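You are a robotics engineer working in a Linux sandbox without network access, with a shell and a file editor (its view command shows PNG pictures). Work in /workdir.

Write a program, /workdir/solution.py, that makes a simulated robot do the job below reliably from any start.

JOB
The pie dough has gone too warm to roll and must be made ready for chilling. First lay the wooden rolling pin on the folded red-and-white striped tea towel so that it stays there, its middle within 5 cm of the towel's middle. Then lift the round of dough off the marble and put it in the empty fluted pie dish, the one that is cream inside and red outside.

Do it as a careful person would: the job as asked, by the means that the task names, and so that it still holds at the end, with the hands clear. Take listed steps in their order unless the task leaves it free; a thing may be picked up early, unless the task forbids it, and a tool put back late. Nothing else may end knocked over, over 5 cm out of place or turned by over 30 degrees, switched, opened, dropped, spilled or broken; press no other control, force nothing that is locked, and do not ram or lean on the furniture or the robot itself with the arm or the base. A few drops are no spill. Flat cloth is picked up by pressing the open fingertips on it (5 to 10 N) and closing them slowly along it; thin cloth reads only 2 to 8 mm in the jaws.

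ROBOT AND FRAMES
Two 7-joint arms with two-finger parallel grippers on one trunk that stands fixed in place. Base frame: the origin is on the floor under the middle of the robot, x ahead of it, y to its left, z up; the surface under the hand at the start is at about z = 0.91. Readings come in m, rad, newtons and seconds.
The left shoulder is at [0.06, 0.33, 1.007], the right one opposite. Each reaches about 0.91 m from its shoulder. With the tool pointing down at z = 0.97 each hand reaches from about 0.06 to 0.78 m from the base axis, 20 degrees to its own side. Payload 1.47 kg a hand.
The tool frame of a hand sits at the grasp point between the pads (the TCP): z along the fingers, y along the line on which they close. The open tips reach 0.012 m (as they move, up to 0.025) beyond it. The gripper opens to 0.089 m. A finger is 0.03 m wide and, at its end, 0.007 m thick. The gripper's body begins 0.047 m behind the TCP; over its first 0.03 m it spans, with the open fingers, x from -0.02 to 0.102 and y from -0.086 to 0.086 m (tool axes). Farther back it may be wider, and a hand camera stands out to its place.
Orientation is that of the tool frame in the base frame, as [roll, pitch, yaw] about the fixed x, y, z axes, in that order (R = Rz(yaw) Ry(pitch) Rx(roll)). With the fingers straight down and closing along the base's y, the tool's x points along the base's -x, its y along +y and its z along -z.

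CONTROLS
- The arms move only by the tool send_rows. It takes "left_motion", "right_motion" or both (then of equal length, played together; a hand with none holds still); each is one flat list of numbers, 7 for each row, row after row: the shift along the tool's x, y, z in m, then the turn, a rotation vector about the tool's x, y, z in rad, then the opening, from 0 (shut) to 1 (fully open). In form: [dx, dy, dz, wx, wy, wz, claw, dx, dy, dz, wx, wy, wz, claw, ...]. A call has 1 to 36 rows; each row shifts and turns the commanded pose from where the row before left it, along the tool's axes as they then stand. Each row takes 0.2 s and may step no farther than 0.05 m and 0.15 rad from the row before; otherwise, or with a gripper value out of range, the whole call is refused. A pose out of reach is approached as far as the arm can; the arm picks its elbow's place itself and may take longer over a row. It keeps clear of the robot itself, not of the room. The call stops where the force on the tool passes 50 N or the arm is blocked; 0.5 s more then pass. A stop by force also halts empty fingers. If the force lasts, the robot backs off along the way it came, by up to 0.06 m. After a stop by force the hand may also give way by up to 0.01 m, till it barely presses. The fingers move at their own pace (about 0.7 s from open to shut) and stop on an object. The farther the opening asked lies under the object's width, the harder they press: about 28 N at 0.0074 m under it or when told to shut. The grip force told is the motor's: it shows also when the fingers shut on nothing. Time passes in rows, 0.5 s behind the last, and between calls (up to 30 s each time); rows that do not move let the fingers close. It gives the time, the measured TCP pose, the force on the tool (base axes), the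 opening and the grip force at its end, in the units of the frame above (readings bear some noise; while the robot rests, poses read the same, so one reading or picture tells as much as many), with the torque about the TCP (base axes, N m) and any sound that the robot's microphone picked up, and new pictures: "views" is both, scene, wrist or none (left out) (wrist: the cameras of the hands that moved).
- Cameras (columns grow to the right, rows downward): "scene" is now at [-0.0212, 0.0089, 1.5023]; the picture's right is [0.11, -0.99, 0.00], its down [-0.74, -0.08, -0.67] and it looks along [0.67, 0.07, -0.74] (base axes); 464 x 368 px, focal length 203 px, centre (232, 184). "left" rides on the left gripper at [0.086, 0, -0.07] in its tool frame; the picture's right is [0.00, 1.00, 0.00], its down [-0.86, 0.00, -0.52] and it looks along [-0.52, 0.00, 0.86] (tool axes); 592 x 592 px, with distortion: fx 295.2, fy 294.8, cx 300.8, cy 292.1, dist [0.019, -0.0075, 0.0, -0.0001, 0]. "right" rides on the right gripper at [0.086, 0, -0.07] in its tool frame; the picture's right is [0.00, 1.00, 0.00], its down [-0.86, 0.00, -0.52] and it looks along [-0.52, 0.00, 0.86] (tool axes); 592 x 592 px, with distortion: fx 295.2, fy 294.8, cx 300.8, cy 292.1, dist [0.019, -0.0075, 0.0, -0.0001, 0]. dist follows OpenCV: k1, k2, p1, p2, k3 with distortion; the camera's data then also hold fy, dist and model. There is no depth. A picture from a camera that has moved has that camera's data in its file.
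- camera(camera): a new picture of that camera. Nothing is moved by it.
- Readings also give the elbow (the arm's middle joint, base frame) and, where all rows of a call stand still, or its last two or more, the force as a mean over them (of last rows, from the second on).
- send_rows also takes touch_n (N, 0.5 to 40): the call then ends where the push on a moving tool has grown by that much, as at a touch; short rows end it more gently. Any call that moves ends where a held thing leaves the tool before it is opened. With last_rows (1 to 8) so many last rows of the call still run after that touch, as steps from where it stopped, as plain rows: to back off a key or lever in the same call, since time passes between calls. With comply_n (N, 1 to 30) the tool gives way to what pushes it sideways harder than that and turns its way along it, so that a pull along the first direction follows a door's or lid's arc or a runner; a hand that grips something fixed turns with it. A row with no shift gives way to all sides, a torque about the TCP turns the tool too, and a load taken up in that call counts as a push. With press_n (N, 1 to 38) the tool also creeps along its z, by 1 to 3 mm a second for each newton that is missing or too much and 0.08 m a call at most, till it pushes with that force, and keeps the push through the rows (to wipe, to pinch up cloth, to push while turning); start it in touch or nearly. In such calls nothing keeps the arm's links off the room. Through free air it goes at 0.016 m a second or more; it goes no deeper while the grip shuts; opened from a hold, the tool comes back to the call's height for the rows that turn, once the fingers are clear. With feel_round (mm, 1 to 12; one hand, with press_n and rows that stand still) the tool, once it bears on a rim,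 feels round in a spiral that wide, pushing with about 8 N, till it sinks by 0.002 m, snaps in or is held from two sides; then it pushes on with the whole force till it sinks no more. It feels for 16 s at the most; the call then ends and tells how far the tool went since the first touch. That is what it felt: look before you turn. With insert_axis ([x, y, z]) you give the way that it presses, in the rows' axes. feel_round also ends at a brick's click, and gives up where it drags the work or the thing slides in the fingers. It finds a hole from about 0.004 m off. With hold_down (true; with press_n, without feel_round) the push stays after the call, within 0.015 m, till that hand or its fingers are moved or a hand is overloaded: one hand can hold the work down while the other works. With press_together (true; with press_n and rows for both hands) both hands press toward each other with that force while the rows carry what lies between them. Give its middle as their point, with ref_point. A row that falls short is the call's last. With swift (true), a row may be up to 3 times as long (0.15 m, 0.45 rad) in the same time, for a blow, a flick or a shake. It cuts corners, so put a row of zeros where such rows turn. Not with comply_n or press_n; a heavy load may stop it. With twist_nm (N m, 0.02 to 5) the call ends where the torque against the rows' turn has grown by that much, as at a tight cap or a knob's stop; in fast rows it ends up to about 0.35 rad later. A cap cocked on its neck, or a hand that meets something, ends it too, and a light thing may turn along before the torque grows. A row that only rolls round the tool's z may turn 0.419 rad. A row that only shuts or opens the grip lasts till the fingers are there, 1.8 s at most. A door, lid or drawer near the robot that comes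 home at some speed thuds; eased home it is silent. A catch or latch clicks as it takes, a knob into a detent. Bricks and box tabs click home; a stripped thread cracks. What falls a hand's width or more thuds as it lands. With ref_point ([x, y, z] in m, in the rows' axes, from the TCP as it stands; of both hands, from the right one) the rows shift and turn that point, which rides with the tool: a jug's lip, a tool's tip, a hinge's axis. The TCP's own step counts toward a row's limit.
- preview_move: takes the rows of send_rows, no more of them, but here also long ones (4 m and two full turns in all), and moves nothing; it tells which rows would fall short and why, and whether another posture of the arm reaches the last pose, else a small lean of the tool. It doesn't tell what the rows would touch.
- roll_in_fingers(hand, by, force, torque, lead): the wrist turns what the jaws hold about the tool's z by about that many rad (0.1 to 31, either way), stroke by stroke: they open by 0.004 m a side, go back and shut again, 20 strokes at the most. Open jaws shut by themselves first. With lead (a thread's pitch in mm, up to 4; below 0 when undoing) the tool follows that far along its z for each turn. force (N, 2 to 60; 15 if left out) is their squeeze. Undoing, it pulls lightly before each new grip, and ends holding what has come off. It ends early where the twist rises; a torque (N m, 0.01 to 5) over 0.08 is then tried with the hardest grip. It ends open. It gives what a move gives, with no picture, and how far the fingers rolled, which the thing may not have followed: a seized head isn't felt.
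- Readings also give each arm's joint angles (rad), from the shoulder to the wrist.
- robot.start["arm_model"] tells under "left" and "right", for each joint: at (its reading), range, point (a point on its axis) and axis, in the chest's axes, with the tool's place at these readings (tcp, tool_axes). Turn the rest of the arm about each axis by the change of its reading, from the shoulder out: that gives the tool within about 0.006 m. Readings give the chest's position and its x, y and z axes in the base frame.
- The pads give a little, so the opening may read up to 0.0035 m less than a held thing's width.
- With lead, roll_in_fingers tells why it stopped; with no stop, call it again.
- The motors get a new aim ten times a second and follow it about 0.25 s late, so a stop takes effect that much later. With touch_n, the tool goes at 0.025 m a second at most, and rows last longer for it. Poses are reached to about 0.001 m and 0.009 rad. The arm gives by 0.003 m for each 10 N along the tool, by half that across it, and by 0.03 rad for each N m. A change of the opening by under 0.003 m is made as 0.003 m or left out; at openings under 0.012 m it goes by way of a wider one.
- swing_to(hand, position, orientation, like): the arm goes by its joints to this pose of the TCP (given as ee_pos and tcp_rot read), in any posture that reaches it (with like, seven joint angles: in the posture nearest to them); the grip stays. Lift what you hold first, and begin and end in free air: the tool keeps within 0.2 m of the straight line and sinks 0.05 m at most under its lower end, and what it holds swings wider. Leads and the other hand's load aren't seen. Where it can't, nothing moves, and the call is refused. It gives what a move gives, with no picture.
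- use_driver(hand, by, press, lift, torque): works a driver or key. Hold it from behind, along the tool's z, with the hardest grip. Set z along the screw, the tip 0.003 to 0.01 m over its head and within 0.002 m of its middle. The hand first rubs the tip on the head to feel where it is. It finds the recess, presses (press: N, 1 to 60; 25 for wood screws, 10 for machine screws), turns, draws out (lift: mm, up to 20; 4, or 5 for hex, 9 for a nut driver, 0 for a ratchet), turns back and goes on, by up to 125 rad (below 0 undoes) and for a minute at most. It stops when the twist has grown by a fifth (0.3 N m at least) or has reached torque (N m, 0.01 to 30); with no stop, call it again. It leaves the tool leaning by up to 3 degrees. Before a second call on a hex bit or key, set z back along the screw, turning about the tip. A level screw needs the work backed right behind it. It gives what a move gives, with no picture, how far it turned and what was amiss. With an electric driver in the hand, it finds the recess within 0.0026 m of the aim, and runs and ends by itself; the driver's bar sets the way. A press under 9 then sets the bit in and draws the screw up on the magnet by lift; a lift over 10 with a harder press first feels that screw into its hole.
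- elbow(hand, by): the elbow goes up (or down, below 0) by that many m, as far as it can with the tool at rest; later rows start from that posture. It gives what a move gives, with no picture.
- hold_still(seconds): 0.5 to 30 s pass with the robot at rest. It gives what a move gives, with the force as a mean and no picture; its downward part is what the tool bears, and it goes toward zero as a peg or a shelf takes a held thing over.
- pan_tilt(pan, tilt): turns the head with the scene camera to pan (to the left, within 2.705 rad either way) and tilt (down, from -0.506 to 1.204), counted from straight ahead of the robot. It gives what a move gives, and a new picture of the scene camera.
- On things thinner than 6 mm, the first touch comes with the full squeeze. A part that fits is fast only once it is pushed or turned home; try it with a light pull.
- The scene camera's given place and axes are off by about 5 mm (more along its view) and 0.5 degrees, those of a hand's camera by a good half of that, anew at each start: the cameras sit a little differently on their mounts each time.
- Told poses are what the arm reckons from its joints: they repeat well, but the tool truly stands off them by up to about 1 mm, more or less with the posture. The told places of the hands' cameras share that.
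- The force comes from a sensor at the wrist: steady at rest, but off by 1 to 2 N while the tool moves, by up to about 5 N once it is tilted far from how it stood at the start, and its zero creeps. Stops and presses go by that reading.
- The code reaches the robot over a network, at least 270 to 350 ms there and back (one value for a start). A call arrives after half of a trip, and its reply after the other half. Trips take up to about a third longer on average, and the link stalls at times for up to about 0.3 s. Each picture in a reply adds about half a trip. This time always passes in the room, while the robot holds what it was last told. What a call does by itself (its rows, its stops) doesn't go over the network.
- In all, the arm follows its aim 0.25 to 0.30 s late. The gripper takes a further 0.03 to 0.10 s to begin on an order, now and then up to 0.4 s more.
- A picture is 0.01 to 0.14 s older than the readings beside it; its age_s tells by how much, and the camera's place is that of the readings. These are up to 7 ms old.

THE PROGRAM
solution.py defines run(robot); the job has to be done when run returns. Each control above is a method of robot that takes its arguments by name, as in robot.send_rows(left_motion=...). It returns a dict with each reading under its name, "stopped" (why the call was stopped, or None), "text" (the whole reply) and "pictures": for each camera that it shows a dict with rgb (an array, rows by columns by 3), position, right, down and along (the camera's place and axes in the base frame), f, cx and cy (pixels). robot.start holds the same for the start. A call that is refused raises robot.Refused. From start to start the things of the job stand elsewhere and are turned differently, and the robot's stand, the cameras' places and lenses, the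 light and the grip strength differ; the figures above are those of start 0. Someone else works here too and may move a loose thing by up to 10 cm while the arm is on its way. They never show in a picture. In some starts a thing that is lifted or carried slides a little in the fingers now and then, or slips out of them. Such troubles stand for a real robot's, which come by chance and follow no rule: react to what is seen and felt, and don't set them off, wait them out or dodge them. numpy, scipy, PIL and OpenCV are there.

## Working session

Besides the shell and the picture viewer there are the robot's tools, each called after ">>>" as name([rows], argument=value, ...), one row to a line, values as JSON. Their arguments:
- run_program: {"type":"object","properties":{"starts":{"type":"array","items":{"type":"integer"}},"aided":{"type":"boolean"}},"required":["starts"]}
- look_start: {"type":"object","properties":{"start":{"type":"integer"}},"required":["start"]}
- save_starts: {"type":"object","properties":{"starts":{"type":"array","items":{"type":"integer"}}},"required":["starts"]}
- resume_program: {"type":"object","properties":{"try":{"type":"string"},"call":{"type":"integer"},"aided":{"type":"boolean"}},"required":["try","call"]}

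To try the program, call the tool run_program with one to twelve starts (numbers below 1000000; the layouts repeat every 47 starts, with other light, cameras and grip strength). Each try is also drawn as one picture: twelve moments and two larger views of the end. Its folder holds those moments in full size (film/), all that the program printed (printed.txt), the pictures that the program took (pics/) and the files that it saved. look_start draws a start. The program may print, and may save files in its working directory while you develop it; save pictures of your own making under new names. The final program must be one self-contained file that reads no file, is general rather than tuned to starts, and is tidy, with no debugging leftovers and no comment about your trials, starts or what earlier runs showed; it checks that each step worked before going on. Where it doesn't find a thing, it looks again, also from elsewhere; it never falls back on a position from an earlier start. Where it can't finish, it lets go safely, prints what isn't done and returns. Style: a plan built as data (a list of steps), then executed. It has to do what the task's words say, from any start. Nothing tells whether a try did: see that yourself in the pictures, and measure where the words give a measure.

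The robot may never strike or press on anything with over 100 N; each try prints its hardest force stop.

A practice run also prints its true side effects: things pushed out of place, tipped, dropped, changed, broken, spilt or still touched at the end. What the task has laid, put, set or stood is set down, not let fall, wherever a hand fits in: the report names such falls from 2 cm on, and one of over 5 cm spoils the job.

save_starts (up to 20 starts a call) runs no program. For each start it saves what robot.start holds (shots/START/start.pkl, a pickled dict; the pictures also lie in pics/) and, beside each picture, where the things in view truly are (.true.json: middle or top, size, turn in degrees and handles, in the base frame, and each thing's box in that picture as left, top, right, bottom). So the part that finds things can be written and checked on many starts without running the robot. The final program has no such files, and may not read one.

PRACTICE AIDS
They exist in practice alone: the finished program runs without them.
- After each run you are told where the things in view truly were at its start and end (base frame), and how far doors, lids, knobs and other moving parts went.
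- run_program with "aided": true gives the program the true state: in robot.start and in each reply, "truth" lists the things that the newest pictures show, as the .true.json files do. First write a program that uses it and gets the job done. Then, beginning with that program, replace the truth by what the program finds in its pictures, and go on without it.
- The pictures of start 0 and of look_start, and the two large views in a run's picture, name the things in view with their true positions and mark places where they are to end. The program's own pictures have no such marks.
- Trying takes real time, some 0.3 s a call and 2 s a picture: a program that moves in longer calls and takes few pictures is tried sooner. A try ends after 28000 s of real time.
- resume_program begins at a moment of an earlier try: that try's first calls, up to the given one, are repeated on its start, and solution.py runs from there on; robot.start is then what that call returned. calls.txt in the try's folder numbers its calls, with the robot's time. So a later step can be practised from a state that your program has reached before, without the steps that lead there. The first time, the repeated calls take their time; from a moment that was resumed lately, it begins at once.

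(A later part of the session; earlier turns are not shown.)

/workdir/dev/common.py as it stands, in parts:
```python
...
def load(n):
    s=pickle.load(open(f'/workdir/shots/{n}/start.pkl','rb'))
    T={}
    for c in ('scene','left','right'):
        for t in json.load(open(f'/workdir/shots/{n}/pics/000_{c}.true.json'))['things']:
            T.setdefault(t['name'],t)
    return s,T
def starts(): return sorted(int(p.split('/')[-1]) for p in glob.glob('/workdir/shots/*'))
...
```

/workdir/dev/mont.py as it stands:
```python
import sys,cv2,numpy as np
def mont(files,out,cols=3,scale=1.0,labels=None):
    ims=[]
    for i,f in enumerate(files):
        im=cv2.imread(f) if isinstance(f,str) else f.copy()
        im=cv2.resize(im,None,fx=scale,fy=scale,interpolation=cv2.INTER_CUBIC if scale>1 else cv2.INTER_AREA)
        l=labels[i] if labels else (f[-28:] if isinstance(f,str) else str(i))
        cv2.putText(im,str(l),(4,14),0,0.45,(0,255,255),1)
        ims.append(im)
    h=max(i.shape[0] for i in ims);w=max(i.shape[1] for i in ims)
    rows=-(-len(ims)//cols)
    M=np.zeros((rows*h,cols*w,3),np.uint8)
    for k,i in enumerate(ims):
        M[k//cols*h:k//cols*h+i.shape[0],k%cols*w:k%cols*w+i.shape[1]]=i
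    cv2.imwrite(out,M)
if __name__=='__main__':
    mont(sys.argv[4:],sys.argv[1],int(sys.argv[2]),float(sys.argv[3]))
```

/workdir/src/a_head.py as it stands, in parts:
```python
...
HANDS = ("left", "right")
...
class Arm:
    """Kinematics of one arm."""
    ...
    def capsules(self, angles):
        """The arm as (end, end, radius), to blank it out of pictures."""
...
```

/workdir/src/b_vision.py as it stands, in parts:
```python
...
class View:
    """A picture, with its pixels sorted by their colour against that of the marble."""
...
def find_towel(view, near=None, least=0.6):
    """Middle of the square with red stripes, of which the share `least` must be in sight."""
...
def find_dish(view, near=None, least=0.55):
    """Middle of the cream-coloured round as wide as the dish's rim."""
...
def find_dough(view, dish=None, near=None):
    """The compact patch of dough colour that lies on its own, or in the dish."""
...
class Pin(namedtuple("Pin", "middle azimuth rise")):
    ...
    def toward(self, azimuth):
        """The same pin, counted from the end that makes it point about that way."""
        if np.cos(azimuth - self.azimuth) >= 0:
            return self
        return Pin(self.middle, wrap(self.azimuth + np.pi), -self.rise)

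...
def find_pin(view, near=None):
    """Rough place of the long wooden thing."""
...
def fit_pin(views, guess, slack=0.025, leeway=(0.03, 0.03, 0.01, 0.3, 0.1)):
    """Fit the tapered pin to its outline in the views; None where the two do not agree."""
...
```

```bash
cd /workdir && ls runs runs/004_start15 runs/004_start15/pics; cat runs/004_start15/printed.txt | cut -c1-260 | head -70; cat shots/0/pics/000_scene.true.json | head -c 3000
```

```text
runs:
003_start15
004_start15
005_start15
006_start15
007_start15
008_start15
009_start15
010_start15
011_start15

runs/004_start15:
calls.txt
film
film.png
pics
printed.txt
solution.py

runs/004_start15/pics:
000_left.json
000_left.png
000_right.json
000_right.png
000_scene.json
000_scene.png
004_scene.json
004_scene.png
005_right.json
005_right.png
006_right.json
006_right.png
006_scene.json
006_scene.png
007_right.json
007_right.png
007_scene.json
007_scene.png
008_right.json
008_right.png
008_scene.json
008_scene.png
009_right.json
009_right.png
009_scene.json
009_scene.png
012_right.json
012_right.png
012_scene.json
012_scene.png
014_right.json
014_right.png
014_scene.json
014_scene.png
015_right.json
015_right.png
015_scene.json
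015_scene.png
016_right.json
016_right.png
016_scene.json
016_scene.png
017_right.json
017_right.png
017_scene.json
017_scene.png
018_right.json
018_right.png
018_scene.json
018_scene.png
019_right.json
019_right.png
019_scene.json
019_scene.png
swing like [-0.74 -0.32  0.    1.52 -0.    1.94 -0.57]
t 3.1 left p [0.2999, 0.5501, 1.2502] r [3.14, 0.004, 0.18] F [0.1, 0.0, 0.2] M [0.01, 0.0, 0.0] w 0.0888 g 0.1 q [-0.712, -0.316, -0.021, 1.52, -0.007, 1.943, -0.555] e [0.0279, 0.304, 1.302] STOP None
swing like [ 0.03  0.14  0.    1.36  0.35  1.63 -1.52]
t 5.5 right p [0.5646, -0.2317, 1.1619] r [-3.14, -0.352, 1.567] F [0.1, -0.3, -0.1] M [0.04, 0.01, 0.0] w 0.0888 g 0.0 q [0.089, 0.141, -0.075, 1.356, 0.363, 1.635, -1.527] e [0.153, -0.326, 1.2901] STOP None
time: 5.5
left_ee_pos: [0.3002, 0.5498, 1.2499]
left_tcp_rot: [3.14, 0.003, 0.178]
left_ft_force: [-0.1, -0.1, 0.0]
left_moment: [0.01, -0.01, 0.0]
left_gripper_width: 0.0888
left_grasp_force: 0.1
left_joint angles: [-0.71, -0.318, -0.021, 1.522, -0.007, 1.943, -0.557]
left_elbow: [0.0279, 0.304, 1.302]
right_ee_pos: [0.5646, -0.2317, 1.1619]
right_tcp_rot: [-3.14, -0.352, 1.567]
right_ft_force: [0.1, -0.3, -0.1]
right_moment: [0.04, 0.01, 0.0]
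right_gripper_width: 0.0888
right_grasp_force: 0.0
right_joint angles: [0.089, 0.141, -0.075, 1.356, 0.363, 1.635, -1.527]
right_elbow: [0.153, -0.326, 1.2901]
chest position: [0.0002, -0.0, 1.0068]
chest axes: [[1.0, 0.0, 0.0], [0.0, 1.0, 0.0], [0.0, 0.0, 1.0]]
head pan, tilt: [0.115, 0.7]
t 8.3 right p [0.5624, -0.1818, 1.0115] r [3.141, -0.696, 1.554] F [-0.1, -0.5, 0.2] M [0.05, 0.0, -0.02] w 0.0888 g 0.1 q [0.065, 0.112, -0.051, 1.908, 0.759, 1.216, -1.848] e [0.1449, -0.3269, 1.292] STOP None
    err [-0.0007  0.0006 -0.0008] 0.002
t 10.2 right p [0.5641, -0.131, 0.9517] r [3.14, -0.696, 1.555] F [0.3, -0.8, 0.0] M [0.08, 0.04, 0.02] w 0.0888 g 0.1 q [0.129, 0.188, 0.01, 1.979, 0.829, 1.03, -1.881] e [0.1658, -0.3161, 1.285] STOP None
    err [0.0001 0.     0.0007] 0.003
t 12.8 right p [0.5642, -0.1315, 0.9514] r [3.14, -0.693, 1.555] F [0.1, -0.5, 1.8] M [-0.02, 0.06, 0.03] w 0.0412 g 28.1 q [0.129, 0.188, 0.01, 1.979, 0.827, 1.028, -1.881] e [0.1658, -0.3161, 1.285] STOP None
t 14.8 right p [0.5642, -0.131, 1.0012] r [-3.135, -0.634, 1.555] F [0.4, 0.0, -4.0] M [-0.03, 0.04, 0.02] w 0.0412 g 27.8 q [0.141, 0.136, 0.007, 1.894, 0.707, 1.117, -1.731] e [0.1509, -0.317, 1.29] STOP None
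    err [0.0002 0.     0.0002] 0.01
t 16.9 right p [0.5642, -0.1311, 1.001] r [-3.135, -0.634, 1.555] F [0.3, 0.0, -4.0] M [-0.03, 0.04, 0.02] w 0.0412 g 27.6 q [0.141, 0.136, 0.007, 1.894, 0.709, 1.117, -1.733] e [0.1509, -0.317, 1.29] STOP None
{'name': 'rolling pin', 'centre': [0.564, -0.131, 0.991], 'size': [0.5, 0.041, 0.041], 'yaw': -91.0, 'tilt': 0, 'foot_top_z': [0.969, 1.012]} {'name': 'pie dough', 'centre': [0.562, -0.08, 0.918], 'corners': [[0.613, -0.112, 0.918], [0.589, -0.017, 0.915], [0.
every row is in reach
t 20.0 right p [0.8096, -0.0763, 0.9878] r [3.136, -0.626, 0.787] F [0.0, 0.4, -3.3] M [-0.19, 0.1, 0.0] w 0.0412 g 27.4 q [0.312, 0.81, -0.087, 1.03, 0.503, 0.799, -0.777] e [0.298, -0.2581, 1.171] STOP None
    err [ 0.0006 -0.0003  0.0013] 0.005
t 22.1 right p [0.8094, -0.0765, 0.9877] r [3.14, -0.628, 0.783] F [0.5, 0.1, -3.8] M [-0.07, 0.12, 0.01] w 0.0412 g 27.0 q [0.311, 0.808, -0.086, 1.033, 0.504, 0.796, -0.777] e [0.297, -0.2581, 1.172] STOP None
{'name': 'rolling pin', 'centre': [0.809, -0.076, 0.973], 'size': [0.5, 0.041, 0.041], 'yaw': -135.0, 'tilt': 11, 'foot_top_z': [0.905, 1.04]}
t 24.4 right p [0.8093, -0.0757, 0.9687] r [3.14, -0.63, 0.784] F [0.2, -0.1, -3.5] M [-0.03, 0.05, 0.01] w 0.0412 g 27.9 q [0.309, 0.815, -0.072, 1.072, 0.515, 0.749, -0.799] e [0.2989, -0.2579, 1.1702] STOP stopped in row 7 (right hand): the force on the too
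    err [0.0003 0.0003 0.0222] 0.003
time: 24.4
left_ee_pos: [0.3002, 0.5499, 1.2498]
left_tcp_rot: [3.14, 0.003, 0.178]
left_ft_force: [0.2, 0.2, 0.0]
left_moment: [-0.02, 0.02, -0.01]
left_gripper_width: 0.0888
left_grasp_force: 0.1
left_joint angles: [-0.71, -0.318, -0.021, 1.522, -0.007, 1.943, -0.557]
left_elbow: [0.0279, 0.304, 1.302]
right_ee_pos: [0.8093, -0.0757, 0.9687]
right_tcp_rot: [3.14, -0.63, 0.784]
right_ft_force: [0.2, -0.1, -3.5]
right_moment: [-0.03, 0.05, 0.01]
right_gripper_width: 0.0412
right_grasp_force: 27.9
right_joint angles: [0.309, 0.815, -0.072, 1.072, 0.515, 0.749, -0.799]
right_elbow: [0.2989, -0.2579, 1.1702]
right joints allow a turn about the tool's z of: [4.014, -2.618]
chest position: [0.0002, 0.0001, 1.0068]
chest axes: [[1.0, 0.0, -0.0001], [0.0, 1.0, 0.0], [0.0001, 0.0, 1.0]]
head pan, tilt: [0.115, 0.7]
stopped in row 7 (right hand): the force on the tool changed by as much as was asked; the commanded pose now lies on the row's line, as far along as the tool got
{'name': 'rolling pin', 'centre': [0.809, -0.076, 0.956], 'size': [0.5, 0.041, 0.041], 'yaw': -135.0, 'tilt': 6, 'foot_top_z': [0.911, 1.001]}
t 27.0 right p [0.8091, -0.0767, 0.9688] r [3.138, -0.63, 0.784] F [-0.1, -0.1, 0.3] M [-0.02, 0.0, -0.01] w 0.0668 g 0.1 q [0.309, 0.813, -0.072, 1.075, 0.515, 0.749, -0.799] e [0.298, -0.2578, 1.1701] STOP None
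{'name': 'rolling pin', 'centre': [0.808, -0.074, 0.947], 'size': [0.5, 0.041, 0.041], 'yaw': -135.0, 'tilt': 5, 'foot_top_z': [0.925, 0.97]}
t 29.4 right p [0.7751, -0.1098, 1.0336] r [3.138, -0.63, 0.784] F [0.0, -0.2, 0.3] M [0.0, 0.02, 0.01] w 0.0668 g 0.0 q [0.281, 0.593, -0.079, 1.255, 0.508, 0.801, -0.819] e [0.2601, -0.276, 1.2211] STOP None
    err [-0.0004 -0.      0.0002] 0.0
{'name': 'rolling pin', 'centre': [0.808, -0.074, 0.947], 'size': [0.5, 0.041, 0.041], 'yaw': -135.0, 'tilt': 5, 'foot_top_z': [0.925, 0.97]}
t 32.1 right p [0.5616, -0.0806, 1.1172] r [-3.142, -0.005, 0.0] F [0.2, -0.3, 0.0] M [0.04, 0.02, -0.01] w 0.0888 g 0.0 q [0.665, 0.342, -0.278, 1.18, 0.091, 1.627, 0.408] e [0.184, -0.2509, 1.266] STOP None
    err [-0.0004 -0.0006 -0.0008] 0.005
{"time_s": 0.0, "things": [{"name": "rolling pin", "centre": [0.564, -0.131, 0.942], "size": [0.5, 0.041, 0.041], "yaw": -91.0, "tilt": 4, "foot_top_z": [0.905, 0.979], "box": [222, 160, 351, 185]}, {"name": "folded tea towel", "centre": [0.851, 0.094, 0.918], "size": [0.158, 0.164, 0.017], "yaw": -27.0, "tilt": 0, "foot_top_z": [0.909, 0.927], "box": [218, 121, 256, 147]}, {"name": "pie dough", "centre": [0.562, -0.079, 0.918], "corners": [[0.613, -0.112, 0.918], [0.589, -0.017, 0.915], [0.52, -0.035, 0.918], [0.525, -0.129, 0.915]], "top_z": 0.927, "box": [254, 173, 288, 188]}, {"name": "pie dish", "centre": [0.398, 0.3, 0.932], "size": [0.252, 0.254, 0.045], "yaw": -95.0, "tilt": 0, "foot_top_z": [0.91, 0.955], "box": [124, 168, 201, 227]}, {"name": "front left hob knob", "centre": [0.438, -0.628, 0.924], "handles": [[0.438, -0.628, 0.929]], "moves": "turns", "axis": [0.0, 0.0, 1.0], "pivot": [0.438, -0.628, 0.912], "now": 0.0, "shut_open": [0.0, 180.0]}]}
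```

View /workdir/start0/pics/000_scene.png

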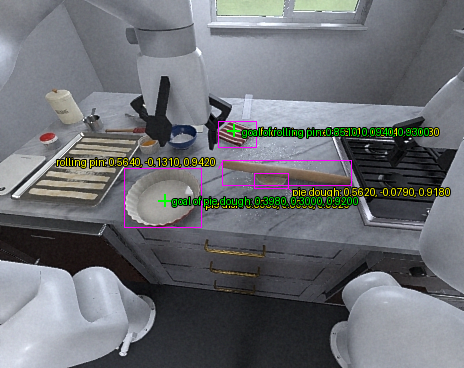

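```bash
cd /workdir && cat > dev/t5.py <<'EOF'
import sys,time;sys.path.insert(0,'dev')
from common import *
from mont import mont
exec(open('src/a_head.py').read()+open('src/b_vision.py').read())
def fmt(a,b):
    return '   None    ' if a is None else '%5.0f %5.0f'%tuple(1000*(np.array(a[:2])-b[:2]))
for n in starts():
    s,T=load(n)
    caps=[c for h in HANDS for c in Arm(s,h).capsules(s[h+'_joint angles'])]
    t=time.time()
    v=View(s['pictures']['scene'],None,caps)
    tw=find_towel(v);di=find_dish(v);do=find_dough(v,di);pi=find_pin(v)
    pf=None if pi is None else fit_pin([v],pi)
    g=lambda k:np.array(T[k]['centre']) if k in T else np.full(3,np.nan)
    print('%2d'%n,'towel',fmt(tw,g('folded tea towel')),'dish',fmt(di,g('pie dish')),'dough',fmt(do and do.middle,g('pie dough')),'pin',fmt(pi and pi.middle,g('rolling pin')),'fit',fmt(pf and pf.middle,g('rolling pin')),
      pf and np.round([pf.middle[2],np.degrees(pf.toward(1.57).azimuth),np.degrees(pf.toward(1.57).rise)],3),'%.2f'%(time.time()-t))
EOF
python3 dev/t5.py
```

```text
 0 towel    None     dish     6     0 dough   -33     2 pin    None     fit    None     None 0.18
 1 towel    17    -9 dish    26    -2 dough   -13    -3 pin    23    -2 fit    27    -9 [ 0.936 83.08  -0.301] 0.15
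 2 towel    None     dish    -3    -5 dough   -37    -1 pin     1    56 fit     0    -6 [ 0.937 83.983  0.233] 0.14
 3 towel    None     dish     5    11 dough   -29     8 pin    None     fit    None     None 0.13
 4 towel    None     dish    None     dough   -33    -3 pin     3    -4 fit   -12    -8 [ 0.952 80.915 -2.959] 0.15
 5 towel   -20     8 dish    None     dough   -38    13 pin    -4     6 fit   -18    -3 [ 0.953 85.378  1.345] 0.15
 6 towel   -16    -6 dish    -3    -7 dough   -37    -4 pin    -2    -4 fit   -26   -22 [ 0.962 83.487 -1.391] 0.16
 7 towel   -27     4 dish    -3     2 dough   -43     7 pin   -10    10 fit     2     1 [ 0.933 89.664  4.439] 0.16
 8 towel    None     dish    None     dough   -26     4 pin     5     7 fit    -6    -2 [ 0.954 84.949  0.382] 0.16
10 towel    None     dish    12     7 dough   -35    11 pin    None     fit    None     None 0.14
11 towel     6    -2 dish    None     dough   -16     1 pin    20     3 fit    20     5 [ 0.941 82.733 -1.516] 0.15
12 towel    None     dish    None     dough   -32    -1 pin    None     fit    None     None 0.13
13 towel    None     dish     3     1 dough   -39    -8 pin    None     fit    None     None 0.13
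14 towel    None     dish    14    16 dough   -31     9 pin     2    13 fit     2    13 [ 0.942 82.737 -0.346] 0.15
15 towel    -9     4 dish    15     7 dough   -31     6 pin     6    18 fit   -13    -1 [ 0.957 84.041 -0.241] 0.14
16 towel    -7     0 dish    11     6 dough    19   -33 pin    25    80 fit    21    91 [ 0.942 83.515  1.125] 0.14
17 towel    None     dish    10     3 dough   -27     4 pin    10     1 fit    -1     2 [ 0.95  87.007  1.849] 0.15
18 towel    None     dish     2     9 dough   -36    17 pin    None     fit    None     None 0.13
19 towel   -21     4 dish    -3     9 dough   -44     6 pin   -11     8 fit   -28     2 [ 0.961 93.523  8.997] 0.14
20 towel   -35     5 dish    -7     6 dough   -46     8 pin    -4    98 fit    -8     8 [ 9.3400e-01  8.3113e+01 -4.9000e-02] 0.14
21 towel   -28     0 dish     5    -7 dough   -36     5 pin     4    81 fit     1    -6 [ 0.935 83.991  0.28 ] 0.13
22 towel    None     dish     5     0 dough   -34     7 pin     4     8 fit   -21     1 [ 0.962 86.122  1.033] 0.14
23 towel   -10     3 dish     6     6 dough   -36     1 pin    None     fit    None     None 0.12
24 towel    None     dish    None     dough   -38    11 pin    -3    14 fit    -9     6 [ 0.949 92.307  6.408] 0.14
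25 towel    -1     4 dish    10     9 dough   -23     7 pin    12     4 fit    -4    15 [ 0.954 79.464 -4.351] 0.14
26 towel   -13    11 dish     3    10 dough   -39    16 pin    -8    12 fit   -25     8 [ 0.967 93.153  8.106] 0.15
27 towel    None     dish     3     4 dough   -26     4 pin    14    28 fit   -21    -3 [ 0.971 84.637 -1.2  ] 0.15
28 towel    None     dish    11     9 dough   -31     7 pin     3    11 fit    -5     5 [ 0.946 83.194  0.114] 0.13
29 towel   -18    -4 dish     3    -2 dough   -33     0 pin     1    -3 fit    -4    -7 [ 0.945 88.939  3.811] 0.14
```

```bash
cd /workdir && python3 - <<'EOF'
import sys;sys.path.insert(0,'dev')
from common import *
s,T=load(0)
print(s.keys())
print(np.array(s['arm_model']['right']['range']))
print(np.array(s['arm_model']['right']['point']))
for n in starts():
    s,T=load(n)
    g=lambda k:np.array(T[k]['centre']) if k in T else np.full(3,np.nan)
    L=np.array([.06,.33]);R=np.array([.06,-.33]);d=lambda k,S:np.linalg.norm(g(k)[:2]-S)
    print(n,'towel %s L%.2f R%.2f'%(g('folded tea towel')[:2],d('folded tea towel',L),d('folded tea towel',R)),'pin L%.2f'%d('rolling pin',L),'dough %s L%.2f R%.2f'%(g('pie dough')[:2],d('pie dough',L),d('pie dough',R)),'dish %s L%.2f R%.2f'%(g('pie dish')[:2],d('pie dish',L),d('pie dish',R)), 'pin yaw',T['rolling pin']['yaw'],T['rolling pin']['size'], s['head pan, tilt'])
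EOF
cat runs/004_start15/calls.txt | cut -c1-200; cat runs/004_start15/pics/005_right.json
```

```text
dict_keys(['stopped', 'text', 'time', 'left_ee_pos', 'left_tcp_rot', 'left_ft_force', 'left_moment', 'left_gripper_width', 'left_grasp_force', 'left_joint angles', 'left_elbow', 'right_ee_pos', 'right_tcp_rot', 'right_ft_force', 'right_moment', 'right_gripper_width', 'right_grasp_force', 'right_joint angles', 'right_elbow', 'chest position', 'chest axes', 'head pan, tilt', 'pictures', 'arm_model'])
[[-3.05433  3.05433]
 [-2.02458  2.05949]
 [-3.05433  3.05433]
 [-0.05236  3.15905]
 [-3.05433  3.05433]
 [-1.65806  3.10669]
 [-3.05433  3.05433]]
[[ 0.06   -0.33    0.    ]
 [ 0.06   -0.33    0.    ]
 [-0.0284 -0.1596  0.2214]
 [ 0.0102 -0.1786  0.2514]
 [ 0.2614 -0.2921  0.4691]
 [ 0.2614 -0.2921  0.4691]
 [ 0.3271 -0.33    0.372 ]]
0 towel [0.851 0.094] L0.83 R0.90 pin L0.68 dough [ 0.562 -0.079] L0.65 R0.56 dish [0.398 0.3  ] L0.34 R0.71 pin yaw -91.0 [0.5, 0.041, 0.041] [0.11, 0.836]
1 towel [ 0.935 -0.269] L1.06 R0.88 pin L0.86 dough [ 0.612 -0.279] L0.82 R0.55 dish [0.536 0.102] L0.53 R0.64 pin yaw -92.0 [0.5, 0.041, 0.041] [-0.204, 0.759]
2 towel [ 0.884 -0.092] L0.93 R0.86 pin L0.79 dough [ 0.662 -0.129] L0.76 R0.63 dish [0.548 0.251] L0.49 R0.76 pin yaw -91.0 [0.5, 0.041, 0.041] [-0.052, 0.778]
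3 towel [ 0.804 -0.198] L0.91 R0.76 pin L0.72 dough [ 0.612 -0.079] L0.69 R0.61 dish [0.545 0.313] L0.49 R0.81 pin yaw -92.0 [0.5, 0.041, 0.041] [0.086, 0.691]
4 towel [ 0.855 -0.3  ] L1.01 R0.80 pin L0.75 dough [ 0.612 -0.129] L0.72 R0.59 dish [0.529 0.252] L0.48 R0.75 pin yaw -92.0 [0.5, 0.041, 0.041] [0.005, 0.892]
5 towel [ 0.9   -0.272] L1.03 R0.84 pin L0.79 dough [ 0.562 -0.229] L0.75 R0.51 dish [0.458 0.137] L0.44 R0.61 pin yaw -92.0 [0.5, 0.041, 0.041] [-0.134, 0.723]
6 towel [ 0.872 -0.036] L0.89 R0.86 pin L0.72 dough [ 0.612 -0.079] L0.69 R0.61 dish [0.525 0.298] L0.47 R0.78 pin yaw -92.0 [0.5, 0.041, 0.041] [0.08, 0.698]
7 towel [ 0.867 -0.08 ] L0.91 R0.84 pin L0.76 dough [ 0.662 -0.079] L0.73 R0.65 dish [0.519 0.34 ] L0.46 R0.81 pin yaw -92.0 [0.5, 0.041, 0.041] [0.105, 0.709]
8 towel [ 0.838 -0.235] L0.96 R0.78 pin L0.72 dough [ 0.612 -0.079] L0.69 R0.61 dish [0.474 0.311] L0.41 R0.76 pin yaw -91.0 [0.5, 0.041, 0.041] [0.194, 0.712]
10 towel [ 0.858 -0.232] L0.98 R0.80 pin L0.79 dough [ 0.562 -0.229] L0.75 R0.51 dish [0.473 0.209] L0.43 R0.68 pin yaw -92.0 [0.5, 0.041, 0.041] [-0.021, 0.831]
11 towel [0.889 0.128] L0.85 R0.95 pin L0.73 dough [ 0.662 -0.029] L0.70 R0.67 dish [0.54  0.375] L0.48 R0.85 pin yaw -91.0 [0.5, 0.041, 0.041] [0.195, 0.787]
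12 towel [ 0.848 -0.321] L1.02 R0.79 pin L0.75 dough [ 0.612 -0.129] L0.72 R0.59 dish [0.471 0.336] L0.41 R0.78 pin yaw -92.0 [0.5, 0.041, 0.041] [0.133, 0.658]
13 towel [ 0.832 -0.025] L0.85 R0.83 pin L0.72 dough [ 0.612 -0.079] L0.69 R0.61 dish [0.497 0.328] L0.44 R0.79 pin yaw -92.0 [0.5, 0.041, 0.041] [0.192, 0.719]
14 towel [0.885 0.063] L0.87 R0.91 pin L0.72 dough [ 0.612 -0.079] L0.69 R0.61 dish [0.53 0.27] L0.47 R0.76 pin yaw -92.0 [0.5, 0.041, 0.041] [-0.016, 0.637]
15 towel [ 0.819 -0.076] L0.86 R0.80 pin L0.68 dough [ 0.562 -0.079] L0.65 R0.56 dish [0.485 0.299] L0.43 R0.76 pin yaw -92.0 [0.5, 0.041, 0.041] [0.115, 0.7]
16 towel [0.836 0.021] L0.84 R0.85 pin L0.76 dough [ 0.662 -0.079] L0.73 R0.65 dish [0.564 0.377] L0.51 R0.87 pin yaw -91.0 [0.5, 0.041, 0.041] [0.101, 0.627]
17 towel [ 0.867 -0.025] L0.88 R0.86 pin L0.75 dough [ 0.612 -0.129] L0.72 R0.59 dish [0.493 0.282] L0.44 R0.75 pin yaw -92.0 [0.5, 0.041, 0.041] [0.094, 0.747]
18 towel [ 0.886 -0.284] L1.03 R0.83 pin L0.72 dough [ 0.612 -0.079] L0.69 R0.61 dish [0.512 0.3  ] L0.45 R0.78 pin yaw -92.0 [0.5, 0.041, 0.041] [0.161, 0.634]
19 towel [ 0.75  -0.061] L0.79 R0.74 pin L0.72 dough [ 0.512 -0.179] L0.68 R0.48 dish [0.43 0.17] L0.40 R0.62 pin yaw -92.0 [0.5, 0.041, 0.041] [-0.106, 0.742]
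20 towel [0.848 0.032] L0.84 R0.87 pin L0.69 dough [ 0.612 -0.029] L0.66 R0.63 dish [0.504 0.409] L0.45 R0.86 pin yaw -92.0 [0.5, 0.041, 0.041] [0.178, 0.773]
21 towel [ 0.908 -0.196] L1.00 R0.86 pin L0.86 dough [ 0.612 -0.279] L0.82 R0.55 dish [0.475 0.153] L0.45 R0.64 pin yaw -92.0 [0.5, 0.041, 0.041] [0.105, 0.696]
22 towel [ 0.892 -0.064] L0.92 R0.87 pin L0.79 dough [ 0.562 -0.229] L0.75 R0.51 dish [0.443 0.156] L0.42 R0.62 pin yaw -92.0 [0.5, 0.041, 0.041] [-0.03, 0.867]
23 towel [ 0.882 -0.086] L0.92 R0.86 pin L0.76 dough [ 0.662 -0.079] L0.73 R0.65 dish [0.501 0.287] L0.44 R0.76 pin yaw -92.0 [0.5, 0.041, 0.041] [0.133, 0.709]
24 towel [ 0.931 -0.24 ] L1.04 R0.88 pin L0.79 dough [ 0.662 -0.129] L0.76 R0.63 dish [0.57  0.291] L0.51 R0.80 pin yaw -92.0 [0.5, 0.041, 0.041] [0.079, 0.607]
25 towel [ 0.904 -0.199] L1.00 R0.85 pin L0.69 dough [ 0.612 -0.029] L0.66 R0.63 dish [0.45  0.353] L0.39 R0.79 pin yaw -91.0 [0.5, 0.041, 0.041] [0.124, 0.843]
26 towel [ 0.821 -0.105] L0.88 R0.79 pin L0.72 dough [ 0.512 -0.179] L0.68 R0.48 dish [0.346 0.244] L0.30 R0.64 pin yaw -92.0 [0.5, 0.041, 0.041] [0.019, 0.834]
27 towel [ 0.822 -0.085] L0.87 R0.80 pin L0.65 dough [ 0.562 -0.029] L0.62 R0.59 dish [0.501 0.32 ] L0.44 R0.79 pin yaw -92.0 [0.5, 0.041, 0.041] [0.122, 0.654]
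28 towel [ 0.857 -0.223] L0.97 R0.80 pin L0.72 dough [ 0.612 -0.079] L0.69 R0.61 dish [0.483 0.317] L0.42 R0.77 pin yaw -92.0 [0.5, 0.041, 0.041] [0.115, 0.785]
29 towel [ 0.885 -0.186] L0.97 R0.84 pin L0.79 dough [ 0.612 -0.179] L0.75 R0.57 dish [0.533 0.202] L0.49 R0.71 pin yaw -92.0 [0.5, 0.041, 0.041] [0.0, 0.787]
1 3.1 s swing_to
2 5.5 s swing_to
3 5.8 s camera
4 6.3 s camera
5 8.3 s send_rows
6 10.2 s send_rows
7 12.8 s send_rows
8 14.8 s send_rows
9 16.9 s hold_still
10 17.2 s preview_move
11 20.0 s send_rows
12 22.1 s hold_still
13 24.4 s send_rows
14 27.0 s send_rows
15 29.4 s send_rows
16 32.1 s send_rows
17 33.9 s send_rows
18 35.4 s send_rows
{"position": [0.5638, -0.1739, 1.2567], "right": [1.0, -0.0009, -0.0017], "down": [-0.0005, -0.9819, 0.1896], "along": [-0.0018, -0.1896, -0.9819], "f": 295.2, "cx": 300.8, "cy": 292.1, "fy": 294.8, "dist": [0.019, -0.0075, 0.0, -0.0001, 0], "model": "radial", "age_s": 0.056}
```

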